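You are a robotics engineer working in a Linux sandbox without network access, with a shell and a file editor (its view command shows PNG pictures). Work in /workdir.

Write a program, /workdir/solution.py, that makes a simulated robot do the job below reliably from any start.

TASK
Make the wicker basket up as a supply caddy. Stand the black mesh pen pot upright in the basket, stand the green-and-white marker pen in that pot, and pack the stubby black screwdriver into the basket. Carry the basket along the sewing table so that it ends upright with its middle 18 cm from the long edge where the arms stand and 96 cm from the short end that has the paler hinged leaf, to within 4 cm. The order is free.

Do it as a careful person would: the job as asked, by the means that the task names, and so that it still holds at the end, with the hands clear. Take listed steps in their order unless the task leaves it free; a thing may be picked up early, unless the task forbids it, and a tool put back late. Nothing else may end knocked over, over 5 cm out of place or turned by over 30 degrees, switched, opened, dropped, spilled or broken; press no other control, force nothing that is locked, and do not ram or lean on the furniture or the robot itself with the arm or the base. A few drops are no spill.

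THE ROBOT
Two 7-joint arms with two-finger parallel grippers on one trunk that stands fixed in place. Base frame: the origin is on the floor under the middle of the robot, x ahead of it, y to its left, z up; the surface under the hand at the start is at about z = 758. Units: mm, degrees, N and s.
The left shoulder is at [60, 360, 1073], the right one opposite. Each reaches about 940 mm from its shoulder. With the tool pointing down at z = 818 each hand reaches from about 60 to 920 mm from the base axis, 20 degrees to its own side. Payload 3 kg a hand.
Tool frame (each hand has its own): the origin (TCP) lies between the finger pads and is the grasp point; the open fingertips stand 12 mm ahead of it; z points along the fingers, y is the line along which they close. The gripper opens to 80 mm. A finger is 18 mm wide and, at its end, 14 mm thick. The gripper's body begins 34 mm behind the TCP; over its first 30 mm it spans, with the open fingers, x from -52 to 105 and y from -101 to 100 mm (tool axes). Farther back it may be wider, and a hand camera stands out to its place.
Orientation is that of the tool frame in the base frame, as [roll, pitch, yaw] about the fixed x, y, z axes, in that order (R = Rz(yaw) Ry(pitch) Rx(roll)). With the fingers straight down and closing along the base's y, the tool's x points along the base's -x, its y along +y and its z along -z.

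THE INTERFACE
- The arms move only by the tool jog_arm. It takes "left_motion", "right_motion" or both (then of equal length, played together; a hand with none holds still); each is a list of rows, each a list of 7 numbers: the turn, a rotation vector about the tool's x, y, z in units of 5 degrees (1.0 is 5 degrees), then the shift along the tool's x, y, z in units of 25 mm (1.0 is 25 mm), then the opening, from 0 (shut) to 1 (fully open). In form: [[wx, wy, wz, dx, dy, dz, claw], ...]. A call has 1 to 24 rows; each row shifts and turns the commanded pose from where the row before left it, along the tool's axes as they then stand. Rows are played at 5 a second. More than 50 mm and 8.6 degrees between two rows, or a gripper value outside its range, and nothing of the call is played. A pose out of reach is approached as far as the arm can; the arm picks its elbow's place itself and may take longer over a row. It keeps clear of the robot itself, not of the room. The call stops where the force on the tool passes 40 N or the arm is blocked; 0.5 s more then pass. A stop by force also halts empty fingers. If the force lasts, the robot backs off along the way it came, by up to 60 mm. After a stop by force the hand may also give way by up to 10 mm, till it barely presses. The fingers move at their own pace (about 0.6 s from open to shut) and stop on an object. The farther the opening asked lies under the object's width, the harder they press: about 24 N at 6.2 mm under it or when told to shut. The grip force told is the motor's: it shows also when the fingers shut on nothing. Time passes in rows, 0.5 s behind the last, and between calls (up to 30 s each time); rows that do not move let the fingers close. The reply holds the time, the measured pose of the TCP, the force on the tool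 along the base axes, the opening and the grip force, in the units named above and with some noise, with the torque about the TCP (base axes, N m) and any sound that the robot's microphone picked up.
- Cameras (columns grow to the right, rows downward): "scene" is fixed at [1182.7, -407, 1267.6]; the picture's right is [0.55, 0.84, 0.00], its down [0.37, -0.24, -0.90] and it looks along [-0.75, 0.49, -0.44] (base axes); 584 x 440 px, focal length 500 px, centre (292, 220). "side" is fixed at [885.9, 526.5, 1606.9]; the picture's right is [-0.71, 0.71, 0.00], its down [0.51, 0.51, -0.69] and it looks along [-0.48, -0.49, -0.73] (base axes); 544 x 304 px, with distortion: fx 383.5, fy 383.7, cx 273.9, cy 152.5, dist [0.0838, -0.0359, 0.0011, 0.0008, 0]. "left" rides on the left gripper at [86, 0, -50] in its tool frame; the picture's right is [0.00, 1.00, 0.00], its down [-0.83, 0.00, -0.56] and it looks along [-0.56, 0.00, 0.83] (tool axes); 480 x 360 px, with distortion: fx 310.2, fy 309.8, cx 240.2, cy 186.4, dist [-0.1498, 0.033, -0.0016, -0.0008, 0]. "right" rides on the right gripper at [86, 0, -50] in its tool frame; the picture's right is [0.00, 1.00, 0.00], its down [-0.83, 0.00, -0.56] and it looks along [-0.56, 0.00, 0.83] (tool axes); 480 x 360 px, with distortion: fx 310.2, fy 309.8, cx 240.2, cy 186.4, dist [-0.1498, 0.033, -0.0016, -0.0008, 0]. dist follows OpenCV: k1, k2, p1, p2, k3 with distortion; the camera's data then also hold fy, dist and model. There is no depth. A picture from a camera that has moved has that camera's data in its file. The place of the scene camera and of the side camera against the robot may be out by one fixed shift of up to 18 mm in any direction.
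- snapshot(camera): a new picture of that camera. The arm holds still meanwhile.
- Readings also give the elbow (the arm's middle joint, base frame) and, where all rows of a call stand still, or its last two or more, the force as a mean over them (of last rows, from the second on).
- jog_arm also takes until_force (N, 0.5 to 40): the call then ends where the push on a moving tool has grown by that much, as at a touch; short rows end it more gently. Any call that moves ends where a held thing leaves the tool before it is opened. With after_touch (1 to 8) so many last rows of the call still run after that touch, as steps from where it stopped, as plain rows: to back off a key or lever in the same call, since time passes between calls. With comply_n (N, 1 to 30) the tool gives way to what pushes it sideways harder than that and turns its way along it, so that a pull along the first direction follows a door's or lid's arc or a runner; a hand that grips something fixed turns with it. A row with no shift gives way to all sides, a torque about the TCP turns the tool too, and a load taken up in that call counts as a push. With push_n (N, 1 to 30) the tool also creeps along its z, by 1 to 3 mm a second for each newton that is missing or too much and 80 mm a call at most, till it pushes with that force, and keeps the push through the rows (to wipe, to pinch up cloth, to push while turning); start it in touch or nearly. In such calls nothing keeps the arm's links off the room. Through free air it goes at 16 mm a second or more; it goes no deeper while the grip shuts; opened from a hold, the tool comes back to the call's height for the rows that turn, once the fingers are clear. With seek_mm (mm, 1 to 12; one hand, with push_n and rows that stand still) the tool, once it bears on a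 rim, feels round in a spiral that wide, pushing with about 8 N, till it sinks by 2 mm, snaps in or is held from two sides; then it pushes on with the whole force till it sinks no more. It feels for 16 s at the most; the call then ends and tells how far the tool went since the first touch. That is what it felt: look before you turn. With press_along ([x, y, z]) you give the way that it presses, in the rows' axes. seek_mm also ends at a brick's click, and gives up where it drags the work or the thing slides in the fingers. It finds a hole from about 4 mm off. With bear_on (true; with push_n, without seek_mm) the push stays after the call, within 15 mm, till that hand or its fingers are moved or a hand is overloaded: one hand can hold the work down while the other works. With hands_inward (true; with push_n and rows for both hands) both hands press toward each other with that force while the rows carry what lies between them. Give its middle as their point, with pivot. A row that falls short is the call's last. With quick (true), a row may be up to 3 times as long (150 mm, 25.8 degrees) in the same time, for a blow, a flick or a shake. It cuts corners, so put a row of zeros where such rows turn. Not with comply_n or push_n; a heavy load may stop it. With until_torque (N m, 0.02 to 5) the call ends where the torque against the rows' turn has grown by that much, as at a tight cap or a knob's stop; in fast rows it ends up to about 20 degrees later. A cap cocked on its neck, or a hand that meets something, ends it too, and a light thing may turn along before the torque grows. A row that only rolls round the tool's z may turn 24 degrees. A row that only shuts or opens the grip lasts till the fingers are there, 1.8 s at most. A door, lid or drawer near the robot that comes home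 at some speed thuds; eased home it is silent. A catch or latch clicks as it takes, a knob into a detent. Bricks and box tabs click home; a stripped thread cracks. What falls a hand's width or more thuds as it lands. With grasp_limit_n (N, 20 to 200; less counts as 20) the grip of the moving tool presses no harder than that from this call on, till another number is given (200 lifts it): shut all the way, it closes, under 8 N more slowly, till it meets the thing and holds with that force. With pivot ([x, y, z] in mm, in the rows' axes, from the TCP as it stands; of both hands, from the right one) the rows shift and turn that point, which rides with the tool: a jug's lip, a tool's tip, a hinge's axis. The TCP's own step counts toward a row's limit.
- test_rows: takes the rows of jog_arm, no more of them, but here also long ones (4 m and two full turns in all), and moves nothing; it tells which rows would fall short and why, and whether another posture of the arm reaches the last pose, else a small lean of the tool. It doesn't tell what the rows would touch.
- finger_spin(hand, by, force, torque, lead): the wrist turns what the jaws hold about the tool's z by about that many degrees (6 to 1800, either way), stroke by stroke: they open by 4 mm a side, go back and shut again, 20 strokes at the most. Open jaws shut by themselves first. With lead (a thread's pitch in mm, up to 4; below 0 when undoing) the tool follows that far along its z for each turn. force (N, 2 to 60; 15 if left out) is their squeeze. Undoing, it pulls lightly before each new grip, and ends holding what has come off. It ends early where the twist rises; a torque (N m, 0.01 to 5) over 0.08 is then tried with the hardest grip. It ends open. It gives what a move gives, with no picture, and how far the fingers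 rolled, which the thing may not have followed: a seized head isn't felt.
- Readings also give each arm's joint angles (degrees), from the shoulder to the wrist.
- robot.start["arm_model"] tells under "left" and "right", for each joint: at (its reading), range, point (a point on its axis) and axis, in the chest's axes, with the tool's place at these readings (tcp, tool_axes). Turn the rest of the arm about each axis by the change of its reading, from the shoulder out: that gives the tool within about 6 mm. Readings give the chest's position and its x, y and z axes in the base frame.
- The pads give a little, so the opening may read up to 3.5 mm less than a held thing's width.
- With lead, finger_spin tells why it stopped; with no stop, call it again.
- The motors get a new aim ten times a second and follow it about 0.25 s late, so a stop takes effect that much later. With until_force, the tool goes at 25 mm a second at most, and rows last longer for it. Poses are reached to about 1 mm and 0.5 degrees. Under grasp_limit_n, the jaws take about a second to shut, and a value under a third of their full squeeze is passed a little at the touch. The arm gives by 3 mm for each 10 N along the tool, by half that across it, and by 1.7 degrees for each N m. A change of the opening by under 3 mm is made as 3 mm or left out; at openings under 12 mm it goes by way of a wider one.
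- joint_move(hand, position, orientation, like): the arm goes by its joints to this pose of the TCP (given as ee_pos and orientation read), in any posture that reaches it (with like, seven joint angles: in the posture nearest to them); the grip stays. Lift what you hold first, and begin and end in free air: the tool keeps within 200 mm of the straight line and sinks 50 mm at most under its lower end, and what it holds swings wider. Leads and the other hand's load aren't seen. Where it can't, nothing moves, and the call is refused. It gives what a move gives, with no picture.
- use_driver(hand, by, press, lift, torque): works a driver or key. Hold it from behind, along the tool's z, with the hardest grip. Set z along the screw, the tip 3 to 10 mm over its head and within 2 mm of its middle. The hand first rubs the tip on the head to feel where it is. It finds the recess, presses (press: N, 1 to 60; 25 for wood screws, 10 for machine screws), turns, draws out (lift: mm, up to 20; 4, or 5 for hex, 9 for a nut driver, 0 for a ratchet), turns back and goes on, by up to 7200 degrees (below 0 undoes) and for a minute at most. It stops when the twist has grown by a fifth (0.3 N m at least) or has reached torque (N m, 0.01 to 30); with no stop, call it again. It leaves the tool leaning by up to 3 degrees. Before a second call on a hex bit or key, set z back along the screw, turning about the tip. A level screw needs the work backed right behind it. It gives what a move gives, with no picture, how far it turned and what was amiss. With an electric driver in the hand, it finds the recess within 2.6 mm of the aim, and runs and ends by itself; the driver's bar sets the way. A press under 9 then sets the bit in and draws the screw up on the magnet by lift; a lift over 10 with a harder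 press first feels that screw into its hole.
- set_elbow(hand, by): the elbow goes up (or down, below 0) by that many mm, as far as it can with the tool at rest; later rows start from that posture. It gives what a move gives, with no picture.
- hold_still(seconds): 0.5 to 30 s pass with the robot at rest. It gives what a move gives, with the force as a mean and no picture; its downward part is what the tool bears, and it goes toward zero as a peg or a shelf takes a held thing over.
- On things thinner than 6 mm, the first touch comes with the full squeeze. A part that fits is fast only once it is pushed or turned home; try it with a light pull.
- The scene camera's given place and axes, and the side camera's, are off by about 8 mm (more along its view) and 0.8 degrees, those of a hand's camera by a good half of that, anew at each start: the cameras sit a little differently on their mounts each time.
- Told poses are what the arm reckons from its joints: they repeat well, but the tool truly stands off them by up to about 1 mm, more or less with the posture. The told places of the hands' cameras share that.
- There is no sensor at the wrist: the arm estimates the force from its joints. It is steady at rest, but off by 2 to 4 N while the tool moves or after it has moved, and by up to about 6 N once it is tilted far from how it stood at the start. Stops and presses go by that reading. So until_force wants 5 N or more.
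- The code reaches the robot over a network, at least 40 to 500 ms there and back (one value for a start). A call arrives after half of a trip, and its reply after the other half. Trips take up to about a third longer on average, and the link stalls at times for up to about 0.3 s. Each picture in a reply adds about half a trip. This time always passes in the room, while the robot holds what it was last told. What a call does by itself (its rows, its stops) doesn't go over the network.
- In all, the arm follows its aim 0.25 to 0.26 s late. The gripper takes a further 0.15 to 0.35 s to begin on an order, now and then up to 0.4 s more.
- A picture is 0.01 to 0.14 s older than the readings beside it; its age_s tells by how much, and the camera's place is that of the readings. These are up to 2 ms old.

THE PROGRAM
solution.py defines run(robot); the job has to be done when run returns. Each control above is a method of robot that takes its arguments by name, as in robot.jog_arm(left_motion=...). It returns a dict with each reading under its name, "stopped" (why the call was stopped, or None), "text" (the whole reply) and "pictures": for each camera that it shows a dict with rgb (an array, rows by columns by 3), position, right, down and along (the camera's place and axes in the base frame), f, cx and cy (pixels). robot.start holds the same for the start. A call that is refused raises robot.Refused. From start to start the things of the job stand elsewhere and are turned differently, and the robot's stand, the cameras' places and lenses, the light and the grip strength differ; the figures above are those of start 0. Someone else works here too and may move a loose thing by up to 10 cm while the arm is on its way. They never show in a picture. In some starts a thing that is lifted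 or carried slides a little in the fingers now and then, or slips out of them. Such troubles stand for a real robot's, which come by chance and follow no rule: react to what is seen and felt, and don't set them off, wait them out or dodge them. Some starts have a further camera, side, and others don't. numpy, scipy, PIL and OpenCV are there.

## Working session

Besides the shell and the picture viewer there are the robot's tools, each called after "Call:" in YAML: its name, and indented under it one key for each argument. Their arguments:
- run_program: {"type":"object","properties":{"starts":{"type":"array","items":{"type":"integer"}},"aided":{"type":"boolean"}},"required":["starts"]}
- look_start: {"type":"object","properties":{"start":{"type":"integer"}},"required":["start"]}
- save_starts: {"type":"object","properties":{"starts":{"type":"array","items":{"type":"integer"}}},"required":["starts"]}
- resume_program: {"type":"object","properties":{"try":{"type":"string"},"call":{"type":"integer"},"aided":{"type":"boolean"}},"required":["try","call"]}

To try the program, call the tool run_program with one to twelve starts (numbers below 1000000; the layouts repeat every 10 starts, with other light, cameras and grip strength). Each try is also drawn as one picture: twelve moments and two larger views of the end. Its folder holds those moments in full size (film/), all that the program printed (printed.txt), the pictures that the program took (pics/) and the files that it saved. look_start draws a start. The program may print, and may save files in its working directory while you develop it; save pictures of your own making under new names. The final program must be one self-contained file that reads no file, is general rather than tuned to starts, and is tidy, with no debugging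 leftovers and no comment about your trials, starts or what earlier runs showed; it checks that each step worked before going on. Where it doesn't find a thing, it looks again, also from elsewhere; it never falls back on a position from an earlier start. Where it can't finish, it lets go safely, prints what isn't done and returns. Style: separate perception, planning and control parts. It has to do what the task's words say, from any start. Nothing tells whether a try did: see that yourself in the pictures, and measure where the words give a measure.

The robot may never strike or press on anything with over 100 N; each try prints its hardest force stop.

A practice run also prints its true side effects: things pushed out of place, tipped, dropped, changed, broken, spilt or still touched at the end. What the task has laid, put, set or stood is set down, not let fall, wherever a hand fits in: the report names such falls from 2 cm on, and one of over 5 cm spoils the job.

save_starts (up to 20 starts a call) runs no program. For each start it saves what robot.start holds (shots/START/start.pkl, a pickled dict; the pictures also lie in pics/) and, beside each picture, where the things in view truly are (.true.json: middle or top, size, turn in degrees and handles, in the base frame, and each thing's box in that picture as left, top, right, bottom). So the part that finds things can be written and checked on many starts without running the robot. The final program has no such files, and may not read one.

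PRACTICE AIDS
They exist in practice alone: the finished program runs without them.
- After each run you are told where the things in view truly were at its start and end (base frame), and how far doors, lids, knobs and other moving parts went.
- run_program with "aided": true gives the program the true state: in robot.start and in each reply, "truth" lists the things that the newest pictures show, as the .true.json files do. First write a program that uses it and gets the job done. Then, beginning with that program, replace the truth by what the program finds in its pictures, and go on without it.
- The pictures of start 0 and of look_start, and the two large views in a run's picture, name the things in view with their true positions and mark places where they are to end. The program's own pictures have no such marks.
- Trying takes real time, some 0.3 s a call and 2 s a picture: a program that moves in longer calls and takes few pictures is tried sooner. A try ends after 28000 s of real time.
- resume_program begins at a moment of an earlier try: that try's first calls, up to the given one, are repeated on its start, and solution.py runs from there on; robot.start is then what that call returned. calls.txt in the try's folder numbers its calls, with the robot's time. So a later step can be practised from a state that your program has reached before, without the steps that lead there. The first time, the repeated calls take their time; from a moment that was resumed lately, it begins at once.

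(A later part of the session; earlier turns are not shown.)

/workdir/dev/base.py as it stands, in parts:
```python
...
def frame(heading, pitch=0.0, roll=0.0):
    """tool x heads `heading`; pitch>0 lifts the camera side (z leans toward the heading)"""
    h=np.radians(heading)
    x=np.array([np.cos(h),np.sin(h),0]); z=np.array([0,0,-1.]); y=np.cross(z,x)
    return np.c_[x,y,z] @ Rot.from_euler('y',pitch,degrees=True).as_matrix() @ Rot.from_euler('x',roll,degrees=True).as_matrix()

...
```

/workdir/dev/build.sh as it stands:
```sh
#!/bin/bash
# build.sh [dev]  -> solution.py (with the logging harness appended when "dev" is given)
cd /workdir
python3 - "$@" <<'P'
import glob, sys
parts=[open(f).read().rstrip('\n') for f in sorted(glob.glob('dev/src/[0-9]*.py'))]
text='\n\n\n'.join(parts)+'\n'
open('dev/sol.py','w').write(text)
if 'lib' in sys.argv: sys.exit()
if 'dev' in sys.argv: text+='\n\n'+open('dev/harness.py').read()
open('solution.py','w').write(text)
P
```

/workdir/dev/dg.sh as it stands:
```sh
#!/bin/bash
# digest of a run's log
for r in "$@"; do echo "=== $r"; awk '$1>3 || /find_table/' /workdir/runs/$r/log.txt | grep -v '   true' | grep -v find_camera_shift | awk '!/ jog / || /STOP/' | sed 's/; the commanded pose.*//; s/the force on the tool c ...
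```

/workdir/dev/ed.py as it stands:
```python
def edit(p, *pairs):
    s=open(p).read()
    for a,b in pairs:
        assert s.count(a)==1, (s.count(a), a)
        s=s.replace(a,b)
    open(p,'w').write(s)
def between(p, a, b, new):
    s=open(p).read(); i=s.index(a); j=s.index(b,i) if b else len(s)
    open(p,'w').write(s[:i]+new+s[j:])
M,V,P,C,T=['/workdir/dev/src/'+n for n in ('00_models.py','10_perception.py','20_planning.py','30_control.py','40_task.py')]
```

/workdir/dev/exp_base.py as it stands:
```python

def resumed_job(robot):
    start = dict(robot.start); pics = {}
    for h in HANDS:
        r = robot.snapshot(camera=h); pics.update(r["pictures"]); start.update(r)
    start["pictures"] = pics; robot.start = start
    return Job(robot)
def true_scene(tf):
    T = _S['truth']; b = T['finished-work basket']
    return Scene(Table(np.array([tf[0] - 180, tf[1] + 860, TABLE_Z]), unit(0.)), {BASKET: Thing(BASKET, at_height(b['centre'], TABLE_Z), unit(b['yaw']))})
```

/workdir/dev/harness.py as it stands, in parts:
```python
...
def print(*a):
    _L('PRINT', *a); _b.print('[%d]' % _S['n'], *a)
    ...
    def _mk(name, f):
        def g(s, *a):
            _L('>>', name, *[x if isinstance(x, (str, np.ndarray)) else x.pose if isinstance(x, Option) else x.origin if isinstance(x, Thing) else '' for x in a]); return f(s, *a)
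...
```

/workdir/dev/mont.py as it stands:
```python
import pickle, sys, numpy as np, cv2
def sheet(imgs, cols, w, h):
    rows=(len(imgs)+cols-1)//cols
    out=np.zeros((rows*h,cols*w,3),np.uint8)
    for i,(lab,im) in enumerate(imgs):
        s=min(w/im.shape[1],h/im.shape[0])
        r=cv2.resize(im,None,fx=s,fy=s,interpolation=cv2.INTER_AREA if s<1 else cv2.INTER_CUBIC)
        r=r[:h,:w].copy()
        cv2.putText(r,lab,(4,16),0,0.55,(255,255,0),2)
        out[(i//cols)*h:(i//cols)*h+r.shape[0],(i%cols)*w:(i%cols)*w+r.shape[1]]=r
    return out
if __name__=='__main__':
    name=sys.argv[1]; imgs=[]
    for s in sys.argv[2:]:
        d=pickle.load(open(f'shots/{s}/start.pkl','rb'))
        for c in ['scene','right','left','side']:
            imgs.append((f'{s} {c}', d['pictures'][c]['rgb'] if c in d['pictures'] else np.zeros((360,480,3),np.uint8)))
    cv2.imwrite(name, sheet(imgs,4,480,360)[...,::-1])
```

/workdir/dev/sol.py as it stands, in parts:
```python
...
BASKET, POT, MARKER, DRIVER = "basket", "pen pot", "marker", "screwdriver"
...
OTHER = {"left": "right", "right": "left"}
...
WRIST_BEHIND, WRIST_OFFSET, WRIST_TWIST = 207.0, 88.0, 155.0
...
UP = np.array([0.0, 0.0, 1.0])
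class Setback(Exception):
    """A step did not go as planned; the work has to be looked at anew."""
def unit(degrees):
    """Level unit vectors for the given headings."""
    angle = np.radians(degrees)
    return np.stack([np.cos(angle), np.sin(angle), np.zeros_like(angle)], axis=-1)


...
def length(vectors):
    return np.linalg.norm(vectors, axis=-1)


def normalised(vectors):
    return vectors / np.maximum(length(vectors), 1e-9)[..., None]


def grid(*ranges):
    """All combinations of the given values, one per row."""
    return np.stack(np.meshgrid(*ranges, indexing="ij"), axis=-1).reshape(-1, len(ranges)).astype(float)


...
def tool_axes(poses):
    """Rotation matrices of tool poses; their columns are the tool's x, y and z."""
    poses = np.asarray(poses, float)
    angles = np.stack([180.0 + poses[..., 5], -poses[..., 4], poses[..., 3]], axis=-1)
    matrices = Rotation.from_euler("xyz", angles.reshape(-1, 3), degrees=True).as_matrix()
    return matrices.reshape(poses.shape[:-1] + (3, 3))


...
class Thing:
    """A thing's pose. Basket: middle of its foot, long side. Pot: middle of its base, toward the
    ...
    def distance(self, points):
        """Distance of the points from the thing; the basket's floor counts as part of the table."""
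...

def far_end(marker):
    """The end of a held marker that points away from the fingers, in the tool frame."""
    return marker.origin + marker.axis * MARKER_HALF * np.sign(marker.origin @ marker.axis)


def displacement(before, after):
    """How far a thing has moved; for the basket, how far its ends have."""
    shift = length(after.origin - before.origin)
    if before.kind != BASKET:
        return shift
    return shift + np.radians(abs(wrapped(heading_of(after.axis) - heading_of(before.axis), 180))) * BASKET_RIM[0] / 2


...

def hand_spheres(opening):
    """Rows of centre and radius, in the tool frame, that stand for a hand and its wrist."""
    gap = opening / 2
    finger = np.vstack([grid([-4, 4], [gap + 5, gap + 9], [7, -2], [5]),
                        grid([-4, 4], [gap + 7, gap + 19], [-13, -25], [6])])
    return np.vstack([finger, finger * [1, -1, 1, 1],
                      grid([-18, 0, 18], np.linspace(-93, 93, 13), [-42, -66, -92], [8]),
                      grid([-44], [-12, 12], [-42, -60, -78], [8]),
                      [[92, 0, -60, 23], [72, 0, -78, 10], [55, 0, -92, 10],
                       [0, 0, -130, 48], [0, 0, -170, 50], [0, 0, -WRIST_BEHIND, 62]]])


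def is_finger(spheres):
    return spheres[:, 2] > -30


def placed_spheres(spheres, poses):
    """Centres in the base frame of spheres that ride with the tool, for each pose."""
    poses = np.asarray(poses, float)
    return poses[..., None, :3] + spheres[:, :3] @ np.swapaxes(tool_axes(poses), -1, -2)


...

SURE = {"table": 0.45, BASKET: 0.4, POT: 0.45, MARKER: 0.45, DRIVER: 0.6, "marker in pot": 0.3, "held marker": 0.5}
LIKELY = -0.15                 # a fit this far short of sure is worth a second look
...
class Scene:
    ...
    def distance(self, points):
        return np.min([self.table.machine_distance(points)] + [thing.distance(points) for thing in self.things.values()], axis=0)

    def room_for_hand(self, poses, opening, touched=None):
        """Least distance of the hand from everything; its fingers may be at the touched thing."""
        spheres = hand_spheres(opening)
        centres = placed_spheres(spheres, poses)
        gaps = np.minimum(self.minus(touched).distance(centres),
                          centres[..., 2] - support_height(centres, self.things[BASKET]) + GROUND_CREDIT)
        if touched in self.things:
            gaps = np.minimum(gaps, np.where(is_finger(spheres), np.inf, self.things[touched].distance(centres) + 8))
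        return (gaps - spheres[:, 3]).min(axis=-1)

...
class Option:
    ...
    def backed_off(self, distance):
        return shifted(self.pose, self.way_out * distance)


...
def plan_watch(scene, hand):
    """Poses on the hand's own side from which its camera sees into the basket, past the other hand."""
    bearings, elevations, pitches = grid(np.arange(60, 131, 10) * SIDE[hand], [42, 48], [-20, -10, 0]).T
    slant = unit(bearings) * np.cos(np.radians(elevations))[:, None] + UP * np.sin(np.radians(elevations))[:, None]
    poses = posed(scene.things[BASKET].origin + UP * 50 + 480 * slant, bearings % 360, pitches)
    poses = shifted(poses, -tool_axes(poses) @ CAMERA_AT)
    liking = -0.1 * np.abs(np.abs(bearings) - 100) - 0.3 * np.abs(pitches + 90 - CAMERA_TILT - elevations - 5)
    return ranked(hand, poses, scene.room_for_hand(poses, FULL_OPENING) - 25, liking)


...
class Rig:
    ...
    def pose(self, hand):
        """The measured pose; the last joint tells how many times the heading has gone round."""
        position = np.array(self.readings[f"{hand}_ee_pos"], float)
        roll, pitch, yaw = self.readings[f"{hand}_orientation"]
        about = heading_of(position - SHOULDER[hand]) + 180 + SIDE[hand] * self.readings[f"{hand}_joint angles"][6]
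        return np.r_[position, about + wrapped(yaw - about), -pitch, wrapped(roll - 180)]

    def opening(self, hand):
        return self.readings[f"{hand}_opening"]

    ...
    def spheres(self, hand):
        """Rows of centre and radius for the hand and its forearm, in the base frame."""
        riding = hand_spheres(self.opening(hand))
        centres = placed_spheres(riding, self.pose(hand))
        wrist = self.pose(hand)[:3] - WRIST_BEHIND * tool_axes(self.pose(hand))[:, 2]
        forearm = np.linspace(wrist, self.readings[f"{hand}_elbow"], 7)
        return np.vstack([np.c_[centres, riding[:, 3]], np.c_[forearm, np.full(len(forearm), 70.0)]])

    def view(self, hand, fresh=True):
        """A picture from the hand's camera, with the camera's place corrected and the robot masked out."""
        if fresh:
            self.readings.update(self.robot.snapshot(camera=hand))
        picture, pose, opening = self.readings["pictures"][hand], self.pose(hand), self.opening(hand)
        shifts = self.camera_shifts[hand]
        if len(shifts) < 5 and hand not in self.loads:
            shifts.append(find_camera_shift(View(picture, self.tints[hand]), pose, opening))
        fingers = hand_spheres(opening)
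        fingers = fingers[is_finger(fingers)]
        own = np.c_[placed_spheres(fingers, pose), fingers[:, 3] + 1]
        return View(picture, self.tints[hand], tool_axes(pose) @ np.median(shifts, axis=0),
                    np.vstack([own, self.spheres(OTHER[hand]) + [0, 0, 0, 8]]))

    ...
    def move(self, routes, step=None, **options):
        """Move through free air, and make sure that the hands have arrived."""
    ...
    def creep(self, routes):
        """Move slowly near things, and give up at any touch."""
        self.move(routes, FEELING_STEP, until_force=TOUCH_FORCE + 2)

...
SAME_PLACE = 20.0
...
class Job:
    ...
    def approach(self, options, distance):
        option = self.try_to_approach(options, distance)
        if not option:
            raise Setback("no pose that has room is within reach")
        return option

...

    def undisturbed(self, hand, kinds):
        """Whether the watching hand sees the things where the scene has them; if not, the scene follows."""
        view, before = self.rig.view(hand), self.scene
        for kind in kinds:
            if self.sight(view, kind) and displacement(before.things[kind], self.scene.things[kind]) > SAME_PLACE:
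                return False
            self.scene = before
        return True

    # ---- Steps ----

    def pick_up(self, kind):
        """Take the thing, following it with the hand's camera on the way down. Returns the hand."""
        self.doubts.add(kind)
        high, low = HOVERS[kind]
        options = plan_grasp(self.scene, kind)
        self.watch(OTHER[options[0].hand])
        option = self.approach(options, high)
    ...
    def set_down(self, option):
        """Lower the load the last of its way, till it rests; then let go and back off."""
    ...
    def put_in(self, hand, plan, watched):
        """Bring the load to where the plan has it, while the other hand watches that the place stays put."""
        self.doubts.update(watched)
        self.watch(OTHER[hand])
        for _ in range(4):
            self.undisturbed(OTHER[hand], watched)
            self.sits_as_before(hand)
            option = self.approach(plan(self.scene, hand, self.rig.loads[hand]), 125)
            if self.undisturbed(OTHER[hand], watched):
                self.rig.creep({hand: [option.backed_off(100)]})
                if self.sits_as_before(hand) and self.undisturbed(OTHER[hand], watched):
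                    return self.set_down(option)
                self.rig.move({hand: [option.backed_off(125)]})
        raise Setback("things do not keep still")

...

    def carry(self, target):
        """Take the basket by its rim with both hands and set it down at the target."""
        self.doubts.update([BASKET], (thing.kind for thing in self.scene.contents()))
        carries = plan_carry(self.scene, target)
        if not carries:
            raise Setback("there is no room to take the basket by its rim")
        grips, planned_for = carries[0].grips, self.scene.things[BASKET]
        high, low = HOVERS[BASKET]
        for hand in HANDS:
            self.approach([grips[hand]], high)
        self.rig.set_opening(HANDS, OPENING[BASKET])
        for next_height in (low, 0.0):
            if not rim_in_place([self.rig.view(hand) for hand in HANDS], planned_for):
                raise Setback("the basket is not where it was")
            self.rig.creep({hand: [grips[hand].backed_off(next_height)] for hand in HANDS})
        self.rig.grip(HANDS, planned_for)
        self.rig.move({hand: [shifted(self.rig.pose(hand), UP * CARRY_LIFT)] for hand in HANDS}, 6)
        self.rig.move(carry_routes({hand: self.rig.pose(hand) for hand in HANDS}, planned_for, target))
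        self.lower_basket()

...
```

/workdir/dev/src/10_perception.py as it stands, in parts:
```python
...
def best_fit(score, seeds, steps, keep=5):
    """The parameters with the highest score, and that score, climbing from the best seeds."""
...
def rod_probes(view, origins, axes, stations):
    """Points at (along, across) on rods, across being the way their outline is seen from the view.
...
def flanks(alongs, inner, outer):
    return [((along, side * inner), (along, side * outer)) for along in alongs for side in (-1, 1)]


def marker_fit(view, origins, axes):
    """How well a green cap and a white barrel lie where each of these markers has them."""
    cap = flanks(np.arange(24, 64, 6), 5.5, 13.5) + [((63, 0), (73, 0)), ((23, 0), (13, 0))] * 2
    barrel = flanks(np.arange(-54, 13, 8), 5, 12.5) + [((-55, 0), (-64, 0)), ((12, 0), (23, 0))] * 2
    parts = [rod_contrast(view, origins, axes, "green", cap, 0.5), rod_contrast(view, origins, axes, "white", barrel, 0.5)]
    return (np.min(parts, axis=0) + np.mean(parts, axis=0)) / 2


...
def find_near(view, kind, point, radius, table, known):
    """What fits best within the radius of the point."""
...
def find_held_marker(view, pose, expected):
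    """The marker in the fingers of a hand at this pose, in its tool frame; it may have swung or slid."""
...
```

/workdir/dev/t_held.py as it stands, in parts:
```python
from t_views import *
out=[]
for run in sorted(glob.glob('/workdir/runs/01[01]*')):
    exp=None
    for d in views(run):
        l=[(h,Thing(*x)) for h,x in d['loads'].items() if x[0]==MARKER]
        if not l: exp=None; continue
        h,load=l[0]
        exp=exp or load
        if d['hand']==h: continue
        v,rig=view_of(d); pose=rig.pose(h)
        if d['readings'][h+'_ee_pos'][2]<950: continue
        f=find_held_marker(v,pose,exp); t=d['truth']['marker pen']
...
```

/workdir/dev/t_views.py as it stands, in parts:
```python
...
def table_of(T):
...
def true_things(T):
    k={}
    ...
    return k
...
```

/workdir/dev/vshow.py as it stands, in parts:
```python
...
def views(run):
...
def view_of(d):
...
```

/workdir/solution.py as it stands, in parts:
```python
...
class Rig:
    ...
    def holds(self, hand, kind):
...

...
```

View /workdir/dev/m.png

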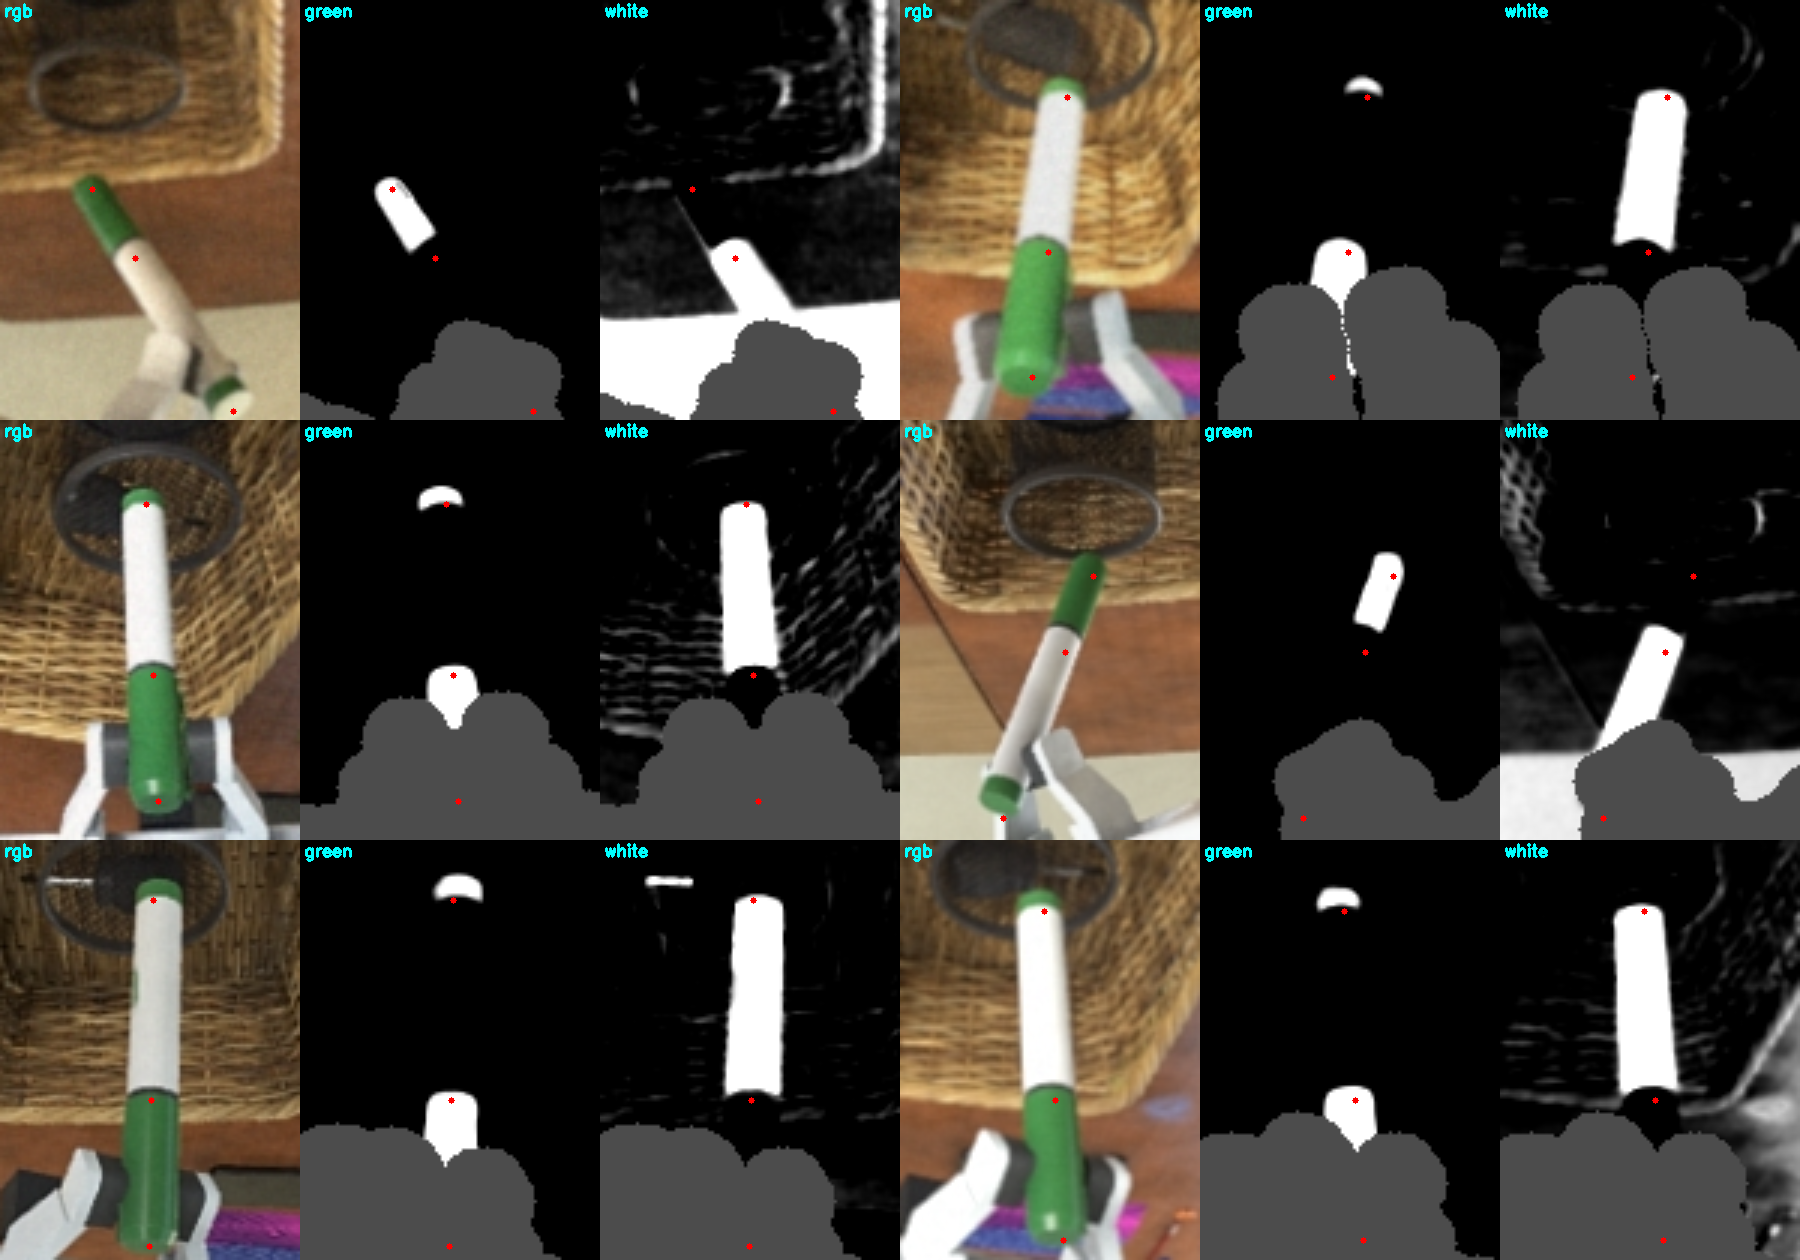

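```bash
cd /workdir/dev; cat t_pot.out; cat > t_mark.py <<'E'
from t_views import *
rows=[]
for run in sorted(glob.glob('/workdir/runs/01[01]*')):
    for d in views(run):
        if d['caller']!='pick_up' or 'marker pen' not in d['truth'] or d['truth']['marker pen']['centre'][2]>770: continue
        k=true_things(d['truth']); h=d['hand']
        if length((np.array(d['readings'][h+'_ee_pos'])-k[MARKER].origin)[:2])>60 or d['readings'][h+'_opening']<46 or d['readings'][h+'_opening']>50: continue
        v,rig=view_of(d); f=find_near(v,MARKER,k[MARKER].origin,60,table_of(d['truth']),k); e=f.origin-k[MARKER].origin
        rows.append((f.score,e@unit(rig.pose(h)[3]),e@unit(rig.pose(h)[3]+90)))
r=np.array(rows); np.set_printoptions(precision=2); print(len(r),'mean',r.mean(0),'sd',r.std(0),'min',r.min(0),'max',r.max(0))
E
python3 t_mark.py; python3 - <<'E'
from ed import *
between(V,"def rod_probes","def rod_contrast",'''def rod_probes(view, origins, axes, stations):
    """Points at (along, across) on rods, across being the way their outline is seen from the view. A third and
    a fourth number are the radii of an end face and of a band round the rod, which a slanted view shifts."""
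    along, aside, end_radius, band_radius = np.array([(*station, 0.0, 0.0)[:4] for station in stations]).T
    sight = normalised(origins - view.position)
    across = np.cross(axes, sight)
    slant = ((axes * sight).sum(axis=-1) / np.maximum(length(across), 0.55))[:, None]
    along = along + np.abs(slant) * end_radius * np.sign(along) + slant * band_radius
    return origins[:, None] + along[..., None] * axes[:, None] + aside[:, None] * normalised(across)[:, None]


''')
between(V,"    cap = flanks(","    parts = [rod",'''    on_cap, on_barrel = (22.5, 0, 0, 8), (13.5, 0, 0, 8)
    cap = flanks(np.arange(24, 64, 6), 5.5, 13.5) + [((63, 0, 6), (72, 0, 6)), (on_cap, on_barrel)] * 2
    barrel = flanks(np.arange(-54, 13, 8), 5, 12.5) + [((-55, 0, 0, 8), (-64, 0, 0, 8)), (on_barrel, on_cap)] * 2
''')
between(V,"def find_held_marker","def clutter_at",'''def find_held_marker(view, pose, expected):
    """The marker, in the tool frame, as it has swung between the pads of a hand at this pose."""
    way = np.sign(expected.origin @ expected.axis)       # +1: the cap points away from the fingers
    reach = abs(expected.origin @ expected.axis)

    def posture(slopes):
        outward = unit(slopes)[..., [0, 2, 1]]
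        return expected.origin + (outward - expected.axis * way) * reach, outward * way

    def score(holds):
        """Rows of the slope, and of how far the view may be out along the marker and across it."""
        origins, directions = posture(holds[:, 0])
        origins = origins + directions * holds[:, 1:2] + holds[:, 2:] * [0, 1, 0]
        fit = marker_fit(view, pose[:3] + origins @ tool_axes(pose).T, directions @ tool_axes(pose).T)
        return fit - 0.006 * length(origins - expected.origin).clip(max=15)

    hold, quality = best_fit(score, grid(np.arange(-10, 135, 3), np.arange(-16, 17, 4), [-5, 0, 5]), [2, 2, 1])
    return Thing(MARKER, *posture(hold[0]), quality)


''')
E
./build.sh lib; python3 t_mark.py; python3 t_held.py | cut -c1-32,100-
```

```text
38 mean [0.98 0.76 0.42] sd [0.1  2.25 1.84] min [ 0.44 -2.34 -4.33] max [ 1.   11.85  3.87]
38 mean [0.98 0.58 0.19] sd [0.1  2.23 1.91] min [ 0.44 -2.34 -4.5 ] max [ 1.   11.85  3.59]
t0 26 -0.00 slope 37 (37) fit [3ilt 37 fit tilt 37 exp 37
t0 27 0.90 slope 37 (37) fit [31lt 69 fit tilt 69 exp 69
t0 28 0.93 slope 36 (37) fit [32lt 68 fit tilt 67 exp 68
t3 30 0.66 slope 32 (37) fit [35ilt 87 fit tilt 82 exp 87
t3 31 0.67 slope 35 (37) fit [33lt 87 fit tilt 85 exp 87
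t5 32 0.98 slope 38 (37) fit [32lt 87 fit tilt 88 exp 87
t5 33 0.98 slope 37 (37) fit [32lt 87 fit tilt 87 exp 87
t6 21 -0.00 slope 37 (37) fit [3ilt 37 fit tilt 37 exp 37
t6 22 0.73 slope 40 (37) fit [31lt 71 fit tilt 73 exp 70
t6 23 0.86 slope 39 (37) fit [32lt 71 fit tilt 72 exp 70
10 25 -0.00 slope 37 (37) fit [3ilt 37 fit tilt 37 exp 37
10 27 0.85 slope 36 (37) fit [33lt 61 fit tilt 60 exp 61
10 29 0.85 slope 37 (37) fit [32lt 61 fit tilt 61 exp 61
10 31 0.93 slope 36 (37) fit [33lt 76 fit tilt 75 exp 76
10 33 0.90 slope 36 (37) fit [33lt 76 fit tilt 75 exp 76
11 22 0.93 slope 39 (37) fit [31lt 76 fit tilt 79 exp 76
11 24 0.92 slope 38 (37) fit [32lt 76 fit tilt 78 exp 76
11 26 0.92 slope 38 (37) fit [32lt 88 fit tilt 89 exp 88
11 28 0.90 slope 36 (37) fit [33lt 88 fit tilt 87 exp 88
12 22 0.66 slope 36 (37) fit [32lt 88 fit tilt 87 exp 88
12 24 0.54 slope 36 (37) fit [32lt 87 fit tilt 86 exp 87
13 22 0.66 slope 36 (37) fit [32lt 85 fit tilt 89 exp 90
13 24 0.63 slope 38 (37) fit [31lt 85 fit tilt 89 exp 90
14 28 0.98 slope 36 (37) fit [32lt 89 fit tilt 89 exp 89
14 30 0.97 slope 36 (37) fit [32lt 89 fit tilt 88 exp 89
14 32 0.96 slope 37 (37) fit [32lt 79 fit tilt 78 exp 79
14 34 0.97 slope 38 (37) fit [32lt 78 fit tilt 78 exp 78
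14 36 0.97 slope 37 (37) fit [32lt 90 fit tilt 89 exp 89
14 38 0.97 slope 36 (37) fit [32lt 89 fit tilt 88 exp 89
14 40 0.97 slope 37 (37) fit [32lt 77 fit tilt 77 exp 77
14 48 0.49 slope 36 (37) fit [32lt 88 fit tilt 87 exp 88
14 50 0.53 slope 36 (37) fit [32lt 88 fit tilt 86 exp 87
15 22 0.57 slope 38 (37) fit [32lt 80 fit tilt 80 exp 80
15 24 0.56 slope 38 (37) fit [32lt 80 fit tilt 80 exp 80
15 26 0.56 slope 37 (37) fit [32lt 92 fit tilt 88 exp 88
15 28 0.57 slope 37 (37) fit [32lt 92 fit tilt 88 exp 88
15 34 0.96 slope 38 (37) fit [32lt 84 fit tilt 84 exp 84
15 36 0.96 slope 37 (37) fit [32lt 83 fit tilt 84 exp 83
15 38 0.94 slope 38 (37) fit [31lt 80 fit tilt 81 exp 80
15 40 0.97 slope 38 (37) fit [31lt 80 fit tilt 81 exp 80
17 22 0.60 slope 113 (37) fit [-140 tilt 87 fit tilt 17 exp 87
17 24 0.57 slope 113 (37) fit [-141 tilt 87 fit tilt 16 exp 87
18 34 0.66 slope 36 (37) fit [32lt 73 fit tilt 72 exp 73
18 36 0.63 slope 35 (37) fit [33lt 73 fit tilt 72 exp 73
19 31 0.80 slope 39 (37) fit [31lt 88 fit tilt 86 exp 87
19 33 0.79 slope 39 (37) fit [30lt 88 fit tilt 85 exp 87
```

```bash
cd /workdir/dev; cat t_pot.out; python3 - <<'E'
from ed import *
edit(C,("""        \"\"\"Rows of centre and radius for the hand and its forearm, in the base frame.\"\"\"
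        riding = hand_spheres(self.opening(hand))
""","""        \"\"\"Rows of centre and radius for the hand's body and its forearm, in the base frame.\"\"\"
        riding = HAND_BODY
"""),
("""        centres = placed_spheres(riding, self.pose(hand))
        wrist = self.pose(hand)[:3] - WRIST_BEHIND * tool_axes(self.pose(hand))[:, 2]
""","""        pose = self.pose(hand)
        wrist = pose[:3] - WRIST_BEHIND * tool_axes(pose)[:, 2]
"""),
("""        riding = HAND_BODY
""",""),
("np.c_[centres, riding[:, 3]]","np.c_[placed_spheres(HAND_BODY, pose), HAND_BODY[:, 3]]"),
("""        fingers = hand_spheres(opening)
        fingers = fingers[is_finger(fingers)]
""","""        fingers = finger_spheres(opening)
"""))
between(M,"def hand_spheres","def placed_spheres",'''# Rows of centre and radius, in the tool frame, that stand for a hand's body, camera and wrist
HAND_BODY = np.vstack([grid([-18, 0, 18], np.linspace(-93, 93, 13), [-42, -66, -92], [8]),
                       grid([-44], [-12, 12], [-42, -60, -78], [8]),
                       [[92, 0, -60, 23], [72, 0, -78, 10], [55, 0, -92, 10],
                        [0, 0, -130, 48], [0, 0, -170, 50], [0, 0, -WRIST_BEHIND, 62]]])


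def finger_spheres(opening):
    gap = opening / 2
    finger = np.vstack([grid([-4, 4], [gap + 5, gap + 9], [7, -2], [5]),
                        grid([-4, 4], [gap + 7, gap + 19], [-13, -25], [6])])
    return np.vstack([finger, finger * [1, -1, 1, 1]])


''')
edit(P,("""        spheres = hand_spheres(opening)
""","""        spheres = np.vstack([HAND_BODY, finger_spheres(opening)])
"""),
("""            gaps = np.minimum(gaps, np.where(is_finger(spheres), np.inf, self.things[touched].distance(centres) + 8))
""","""            body = slice(len(HAND_BODY))
            gaps[..., body] = np.minimum(gaps[..., body], self.things[touched].distance(centres[..., body, :]) + 8)
"""))
E
./build.sh lib; grep -n 'hand_spheres\|is_finger' sol.py; python3 t_held.py | cut -c1-28 | paste - - - -; grep -h 'marker score 0.4' ../runs/01[01]*/log.txt | cut -c1-150
```

```text
t0 26 -0.00 slope 37 (37) fi	t0 27 0.59 slope 37 (37) fit	t0 28 0.72 slope 36 (37) fit	t3 30 0.96 slope 38 (37) fit
t3 31 0.98 slope 38 (37) fit	t5 32 0.85 slope 39 (37) fit	t5 33 0.85 slope 38 (37) fit	t6 21 -0.00 slope 37 (37) fi
t6 22 0.57 slope 39 (37) fit	t6 23 0.64 slope 39 (37) fit	10 25 -0.00 slope 37 (37) fi	10 27 0.54 slope 36 (37) fit
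10 29 0.53 slope 37 (37) fit	10 31 0.68 slope 36 (37) fit	10 33 0.71 slope 36 (37) fit	11 22 0.88 slope 37 (37) fit
11 24 0.87 slope 37 (37) fit	11 26 0.91 slope 37 (37) fit	11 28 0.85 slope 38 (37) fit	12 22 0.66 slope 36 (37) fit
12 24 0.54 slope 36 (37) fit	13 22 0.99 slope 37 (37) fit	13 24 1.00 slope 37 (37) fit	14 28 0.93 slope 37 (37) fit
14 30 0.94 slope 37 (37) fit	14 32 0.80 slope 33 (37) fit	14 34 0.81 slope 36 (37) fit	14 36 0.95 slope 37 (37) fit
14 38 0.95 slope 37 (37) fit	14 40 0.82 slope 38 (37) fit	14 48 0.98 slope 37 (37) fit	14 50 0.98 slope 36 (37) fit
15 22 0.94 slope 38 (37) fit	15 24 0.93 slope 38 (37) fit	15 26 0.93 slope 38 (37) fit	15 28 0.95 slope 37 (37) fit
15 34 0.83 slope 38 (37) fit	15 36 0.84 slope 38 (37) fit	15 38 0.83 slope 39 (37) fit	15 40 0.85 slope 39 (37) fit
17 22 0.87 slope 36 (37) fit	17 24 0.95 slope 37 (37) fit	18 34 0.98 slope 39 (37) fit	18 36 0.98 slope 39 (37) fit
19 31 0.97 slope 41 (37) fit	19 33 0.97 slope 42 (37) fit		
 70 138.3 find_thing v19 marker score 0.45 at [ 536.2 -284.   767. ] hd 57 el 0 ERR [20.2 33.  -1. ] -2 (tilt 72) 0.1s
```

```bash
cd /workdir/dev; cat t_pot.out; python3 - <<'E'
from ed import *
between(T,"    def undisturbed","    # ---- Steps",'''    def undisturbed(self, hand, kinds):
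        """Whether the other hand's camera shows the things, and a marker in this hand, as they were noted.
        What has moved is noted anew."""
        view, before, load = self.rig.view(OTHER[hand]), self.scene, self.rig.loads[hand]
        for kind in kinds:
            if self.sight(view, kind) and displacement(before.things[kind], self.scene.things[kind]) > SAME_PLACE:
                return False
            self.scene = before
        if load.kind == MARKER:
            seated = find_held_marker(view, self.rig.pose(hand), load)
            if seated.score > SURE["held marker"] and seated.axis @ load.axis < np.cos(np.radians(6)):
                self.rig.loads[hand] = seated
                return False
        return True

''')
between(T,"        for _ in range(4):\n            self.undisturbed","    def carry(",'''        for _ in range(4):
            option = self.approach(plan(self.scene, hand, self.rig.loads[hand]), 125)
            if self.undisturbed(hand, watched):
                self.rig.creep({hand: [option.backed_off(95)]})
                if self.undisturbed(hand, watched):
                    return self.set_down(option)
                self.rig.move({hand: [option.backed_off(125)]})
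        raise Setback("things do not keep still")

''')
between(M,"def far_end","def displacement","")
edit(P,("scene.things[BASKET].origin + UP * 50 + 480 * slant","scene.things[BASKET].origin + UP * 80 + 460 * slant"))
edit(V,('"held marker": 0.5}','"held marker": 0.4}'))
E
cat > e2.py <<'E'
_main = run
def run(robot):
    resumed_job(robot); _main(robot)
E
cat exp.sh; ./exp.sh dev/e2.py; cd ..; python3 -c "import solution"; rm -f log.txt; python3 -m pyflakes dev/sol.py 2>&1 | head
```

```text
#!/bin/bash
# exp.sh FILE: solution.py = library + experiment (defines run) + harness
cd /workdir; dev/build.sh lib; (cat dev/sol.py; cat dev/exp_base.py; cat $1; cat dev/harness.py) > solution.py
python3.13: No module named pyflakes
```

Call:
resume_program:
  try: "011_start16"
  call: 73
  aided: true

```text
start 16: the program crashed; ended at 232 s after 29 calls; force stops 0; side effects: pen pot tipped; pen pot was dropped, not set down; pen pot was let fall 9 cm into its place; picture: runs/014_start16/film.png
truly, at the start (base frame, mm): pen pot middle [540.0, 419.0, 807.0], turned -180.0 degrees; basket top [610.0, 100.0, 766.0], turned -90.0 degrees; marker pen middle [509.0, -167.0, 767.0], turned 36.0 degrees; stubby screwdriver middle [627.0, -431.0, 774.0], turned 105.0 degrees; finished-work basket middle [610.0, 100.0, 808.0], turned -90.0 degrees; table front top [610.0, -60.0, 758.0], turned -90.0 degrees
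truly, at the end (base frame, mm): pen pot middle [586.0, 542.0, 798.0], turned 158.0 degrees; basket top [610.0, 100.0, 766.0], turned -90.0 degrees; marker pen middle [509.0, -167.0, 767.0], turned 36.0 degrees; stubby screwdriver middle [629.0, 78.0, 780.0], turned 7.0 degrees; finished-work basket middle [610.0, 100.0, 808.0], turned -90.0 degrees; table front top [610.0, -60.0, 758.0], turned -90.0 degrees; hand crank middle [1000.0, -198.0, 956.0], turned to -0.0 degrees (shut 0.0, open 360.0); mobile phone middle [785.0, -315.0, 762.0], turned -86.0 degrees; hand wheel middle [1000.0, -119.0, 903.0], turned to -0.0 degrees (shut 0.0, open 360.0); winder spindle middle [988.0, -58.0, 950.0], turned to 0.0 degrees (shut 0.0, open 360.0); stitch length lever middle [948.0, -56.0, 829.0], turned to 22.0 degrees (shut 30.0, open -28.0); bobbin winder lever middle [1031.0, -62.0, 954.0], turned to 0.0 degrees (shut 0.0, open 50.0); navy thread spool middle [1000.0, -18.0, 968.0], turned -90.0 degrees; cut ankara piece middle [813.0, -457.0, 758.0], its own corners [[713.0, -382.0, 758.0], [713.0, -530.0, 758.0], [910.0, -529.0, 758.0], [909.0, -381.0, 759.0]], 100% lying open; stray button middle [955.0, -400.0, 760.0], turned -80.0 degrees; button middle [1033.0, -306.0, 764.0], turned -90.0 degrees
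truly, parts that move: foot pressure screw turns from -180 (shut) to 180 (open) degrees: 0 at the start, 0 to 0 on the way, 0 at the end; winder spindle turns from 0 (shut) to 360 (open) degrees: 0 at the start, 0 to 0 on the way, 0 at the end; needle bar slides from -3 (shut) to 29 (open) mm: 7.7 at the start, 7.7 to 7.7 on the way, 7.7 at the end; stitch length lever turns from 30 (shut) to -28 (open) degrees: 22 at the start, 22 to 22 on the way, 22 at the end; thread tension dial turns from -120 (shut) to 120 (open) degrees: 0 at the start, 0 to 0 on the way, 0 at the end; hand crank turns from 0 (shut) to 360 (open) degrees: -0 at the start, -0 to -0 on the way, -0 at the end; hand wheel turns from 0 (shut) to 360 (open) degrees: -0 at the start, -0 to -0 on the way, -0 at the end; bobbin winder lever turns from 0 (shut) to 50 (open) degrees: 0 at the start, 0 to 0 on the way, 0 at the end
[14] Setback: the pen pot is not where it was.
Traceback (most recent call last):
  File "solution.py", line 1574, in run
    try: _run(_Robot(robot))
         ~~~~^^^^^^^^^^^^^^^
  File "solution.py", line 1504, in run
    resumed_job(robot); _main(robot)
                        ~~~~~^^^^^^^
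  File "solution.py", line 1483, in run
    if not job.do_next_step():
           ~~~~~~~~~~~~~~~~^^
  File "solution.py", line 1458, in do_next_step
    self.review()
    ~~~~~~~~~~~^^
  File "solution.py", line 1569, in g
    _L('>>', name, *[x if isinstance(x, (str, np.ndarray)) else x.pose if isinstance(x, Option) else x.origin if isinstance(x, Thing) else '' for x in a]); return f(s, *a)
                                                                                                                                                                   ~^^^^^^^
  File "solution.py", line 1255, in review
    view = self.locate(kind)
  File "solution.py", line 1569, in g
    _L('>>', name, *[x if isinstance(x, (str, np.ndarray)) else x.pose if isinstance(x, Option) else x.origin if isinstance(x, Thing) else '' for x in a]); return f(s, *a)
                                                                                                                                                                   ~^^^^^^^
  File "solution.py", line 1245, in locate
    view = self.look_at(point, distance - 80, along=heading_of(guess.axis))
TypeError: _mk.<locals>.g() got an unexpected keyword argument 'along'
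```

```bash
cd /workdir; cat dev/t_pot.out; pgrep -af t_pot; W=150 dev/dg.sh 014_start16 | head -40; sed -i 's/def g(s, \*a):/def g(s, *a, **k):/; s/return f(s, \*a)$/return f(s, *a, **k)/' dev/harness.py; python3 dev/vshow.py 014_start16:
```

```text
172 true views; lowest:
('11_start10', 26, 'sits_as_before', (0.33, np.False_, 43))
('11_start13', 5, 'look_at', (0.41, np.True_, 1))
('11_start17', 29, 'carry', (0.42, np.True_, 3))
('11_start18', 16, 'pick_up', (0.43, np.True_, 3))
('11_start10', 11, 'look_at', (0.44, np.True_, 2))
('11_start18', 13, 'pick_up', (0.44, np.True_, 3))
('11_start18', 19, 'pick_up', (0.44, np.True_, 3))
('11_start18', 22, 'pick_up', (0.44, np.True_, 3))
('11_start18', 25, 'pick_up', (0.44, np.True_, 3))
('11_start11', 33, 'carry', (0.45, np.True_, 2))
('11_start17', 13, 'pick_up', (0.47, np.True_, 2))
('11_start10', 20, 'carry', (0.48, np.True_, 5))
('11_start18', 3, 'surveys', (0.48, np.True_, 1))
('11_start10', 5, 'look_at', (0.5, np.True_, 2))
('11_start10', 38, 'carry', (0.5, np.True_, 3))
('11_start12', 22, 'undisturbed', (0.52, np.True_, 3))
('11_start14', 46, 'undisturbed', (0.52, np.True_, 2))
('11_start14', 55, 'carry', (0.52, np.True_, 2))
('11_start15', 45, 'carry', (0.52, np.True_, 5))
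('11_start19', 38, 'carry', (0.52, np.True_, 1))
('11_start12', 13, 'pick_up', (0.53, np.True_, 3))
('11_start18', 39, 'carry', (0.53, np.True_, 3))
pct [0.5 0.6 0.6 0.8 0.8] err [2. 3. 4.]
false:
('11_start19', 21, 'pick_up') (0.52, np.False_, array([ 426., -261.]))
('11_start19', 24, 'pick_up') (0.51, np.False_, array([ 426., -261.]))
('11_start13', 27, 'carry') (0.48, np.False_, array([908., 134.]))
('11_start11', 9, 'undisturbed') (0.45, np.False_, array([ 810., -378.]))
('11_start14', 27, 'sits_as_before') (0.44, np.False_, array([ 790., -384.]))
('11_start18', 39, 'carry') (0.39, np.False_, array([888.,  50.]))
('11_start15', 3, 'surveys') (0.38, np.False_, array([804., 130.]))
('11_start11', 30, 'look_at') (0.37, np.False_, array([ 784., -388.]))
false upright:
('11_start13', 18, 'pick_up') (0.3, np.True_, array([ 810., -363.]))
('11_start16', 6, 'pick_up') (0.29, np.True_, array([ 744., -315.]))
('11_start18', 42, 'carry') (0.29, np.True_, array([ 666., -232.]))
('11_start19', 33, 'undisturbed') (0.26, np.True_, array([ 883., -405.]))
('11_start14', 51, 'look_at') (0.21, np.True_, array([661.,  54.]))
('11_start18', 3, 'surveys') (0.21, np.True_, array([769., 234.]))
('11_start14', 39, 'sits_as_before') (0.19, np.True_, array([794., 746.]))
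('11_start10', 24, 'pick_up') (0.0, np.True_, array([0., 0.]))
=== 014_start16
 5 165.8 find_table (([426.5, 802. , 758. ]), (0.13749999999999998), 'goal', ([ 608.8, -157.6, 758. ]), [610.0, -60.0, 758.0]) 0.2s
 5 165.8 v1 pen pot score 0.36 at [583. 543.2 798. ] hd 66 el 0 ERR [-3. 1.2 0. ] 0 (tilt 90) 4.0s
 5 165.8 v2 pen pot score 0.41 at [582. 549.6 798. ] hd 68 el 0 ERR [-4. 7.6 0. ] 0 (tilt 90) 1.1s
 5 165.8 v3 pen pot score 0.40 at [583. 546.6 798. ] hd 68 el 0 ERR [-3. 4.6 0. ] 0 (tilt 90) 1.6s
 5 165.8 v4 pen pot score 0.47 at [ 790.5 -333.1 798. ] hd -93 el 0 ERR [ 204.5 -875.1 0. ] 0 (tilt 90) 0.9s
 5 165.8 v1 screwdriver score 0.60 at [832.5 179.5 774. ] hd 26 el 0 ERR [229.5 104.5 -9. ] 19 (tilt 78) 1.0s
 5 165.8 v2 screwdriver score 0.64 at [601.2 81.9 782. ] hd -10 el 0 ERR [-1.8 6.9 -1. ] -17 (tilt 78) 0.5s
 5 165.8 v3 screwdriver score 0.40 at [765. 179.3 774. ] hd 137 el 0 ERR [162. 104.3 -9. ] -50 (tilt 78) 0.6s
 5 165.8 v4 screwdriver score 0.40 at [ 794.6 -704.6 774. ] hd -8 el 0 ERR [ 191.6 -779.6 -9. ] -15 (tilt 78) 0.3s
 5 165.8 v1 marker score 0.00 at [-43. 0. 767.] hd 0 el 0 ERR [-552. 167. 0.] -36 (tilt 0) 0.0s
 5 165.8 v2 marker score 0.76 at [ 510.3 -162.4 767. ] hd 32 el 0 ERR [1.3 4.6 0. ] -4 (tilt 0) 0.1s
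 5 165.8 v3 marker score 0.00 at [-43. 0. 767.] hd 0 el 0 ERR [-552. 167. 0.] -36 (tilt 0) 0.0s
 5 165.8 v4 marker score 0.95 at [ 508.5 -162.9 767. ] hd 35 el 0 ERR [-0.5 4.1 0. ] -1 (tilt 0) 0.1s
 5 165.8 >> review
 5 165.8 >> locate basket
 5 165.8 >> look_at [611.2 107.7 758. ] 
 8 186.3 v5 basket score 0.83 at [608.9 101.7 758. ] hd 89 el 0 ERR [-1.1 1.7] -1 (tilt 0) 0.2s
 8 186.3 >> pick_up pen pot
 8 186.3 >> watch left
 14 198.0 v6 pen pot score 0.29 at [ 788.2 -361. 798. ] hd -136 el 0 ERR [ 202.2 -903. 0. ] 0 (tilt 90) 1.4s
 14 198.0 PRINT Setback: the pen pot is not where it was.
 14 198.0 >> review
 14 198.0 >> locate pen pot
 14 198.0 >> look_at [ 792.6 -284.1 758. ] 
 17 203.5 v7 pen pot score 0.30 at [ 823.1 -318.6 807. ] hd 0 el 90 ERR [ 237.1 -860.6 9. ] 0 (tilt 90) 1.1s
 17 203.5 v7 pen pot score 0.30 at [ 823.1 -318.6 807. ] hd 0 el 90 ERR [ 237.1 -860.6 9. ] 0 (tilt 90) 1.0s
 17 203.5 >> look_at [ 792.6 -284.1 758. ] 
 20 209.0 v8 pen pot score 0.36 at [ 808.1 -300.1 807. ] hd 0 el 90 ERR [ 222.1 -842.1 9. ] 0 (tilt 90) 1.1s
 20 209.0 v8 pen pot score 0.36 at [ 808.1 -300.1 807. ] hd 0 el 90 ERR [ 222.1 -842.1 9. ] 0 (tilt 90) 1.0s
 23 216.9 v9 pen pot score 0.40 at [583.5 546. 798. ] hd 69 el 0 ERR [-2.5 4. 0. ] 0 (tilt 90) 1.5s
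 23 216.9 v10 pen pot score 0.42 at [ 774.5 -332.1 798. ] hd -93 el 0 ERR [ 188.5 -874.1 0. ] 0 (tilt 90) 0.8s
 23 216.9 >> look_at [ 776.6 -283.2 758. ] 
 26 225.8 v11 pen pot score 0.26 at [ 772.1 -316.7 807. ] hd 0 el 90 ERR [ 186.1 -858.7 9. ] 0 (tilt 90) 1.1s
 26 225.8 v11 pen pot score 0.26 at [ 772.1 -316.7 807. ] hd 0 el 90 ERR [ 186.1 -858.7 9. ] 0 (tilt 90) 1.1s
 26 225.8 >> look_at [565.7 500.3 758. ] 
 29 231.3 v12 pen pot score 0.50 at [584.5 542. 798. ] hd 69 el 0 ERR [-1.5 0. 0. ] 0 (tilt 90) 0.8s
 29 231.3 Traceback (most recent call last):
 File "solution.py", line 1574, in run
 try: _run(_Robot(robot))
```

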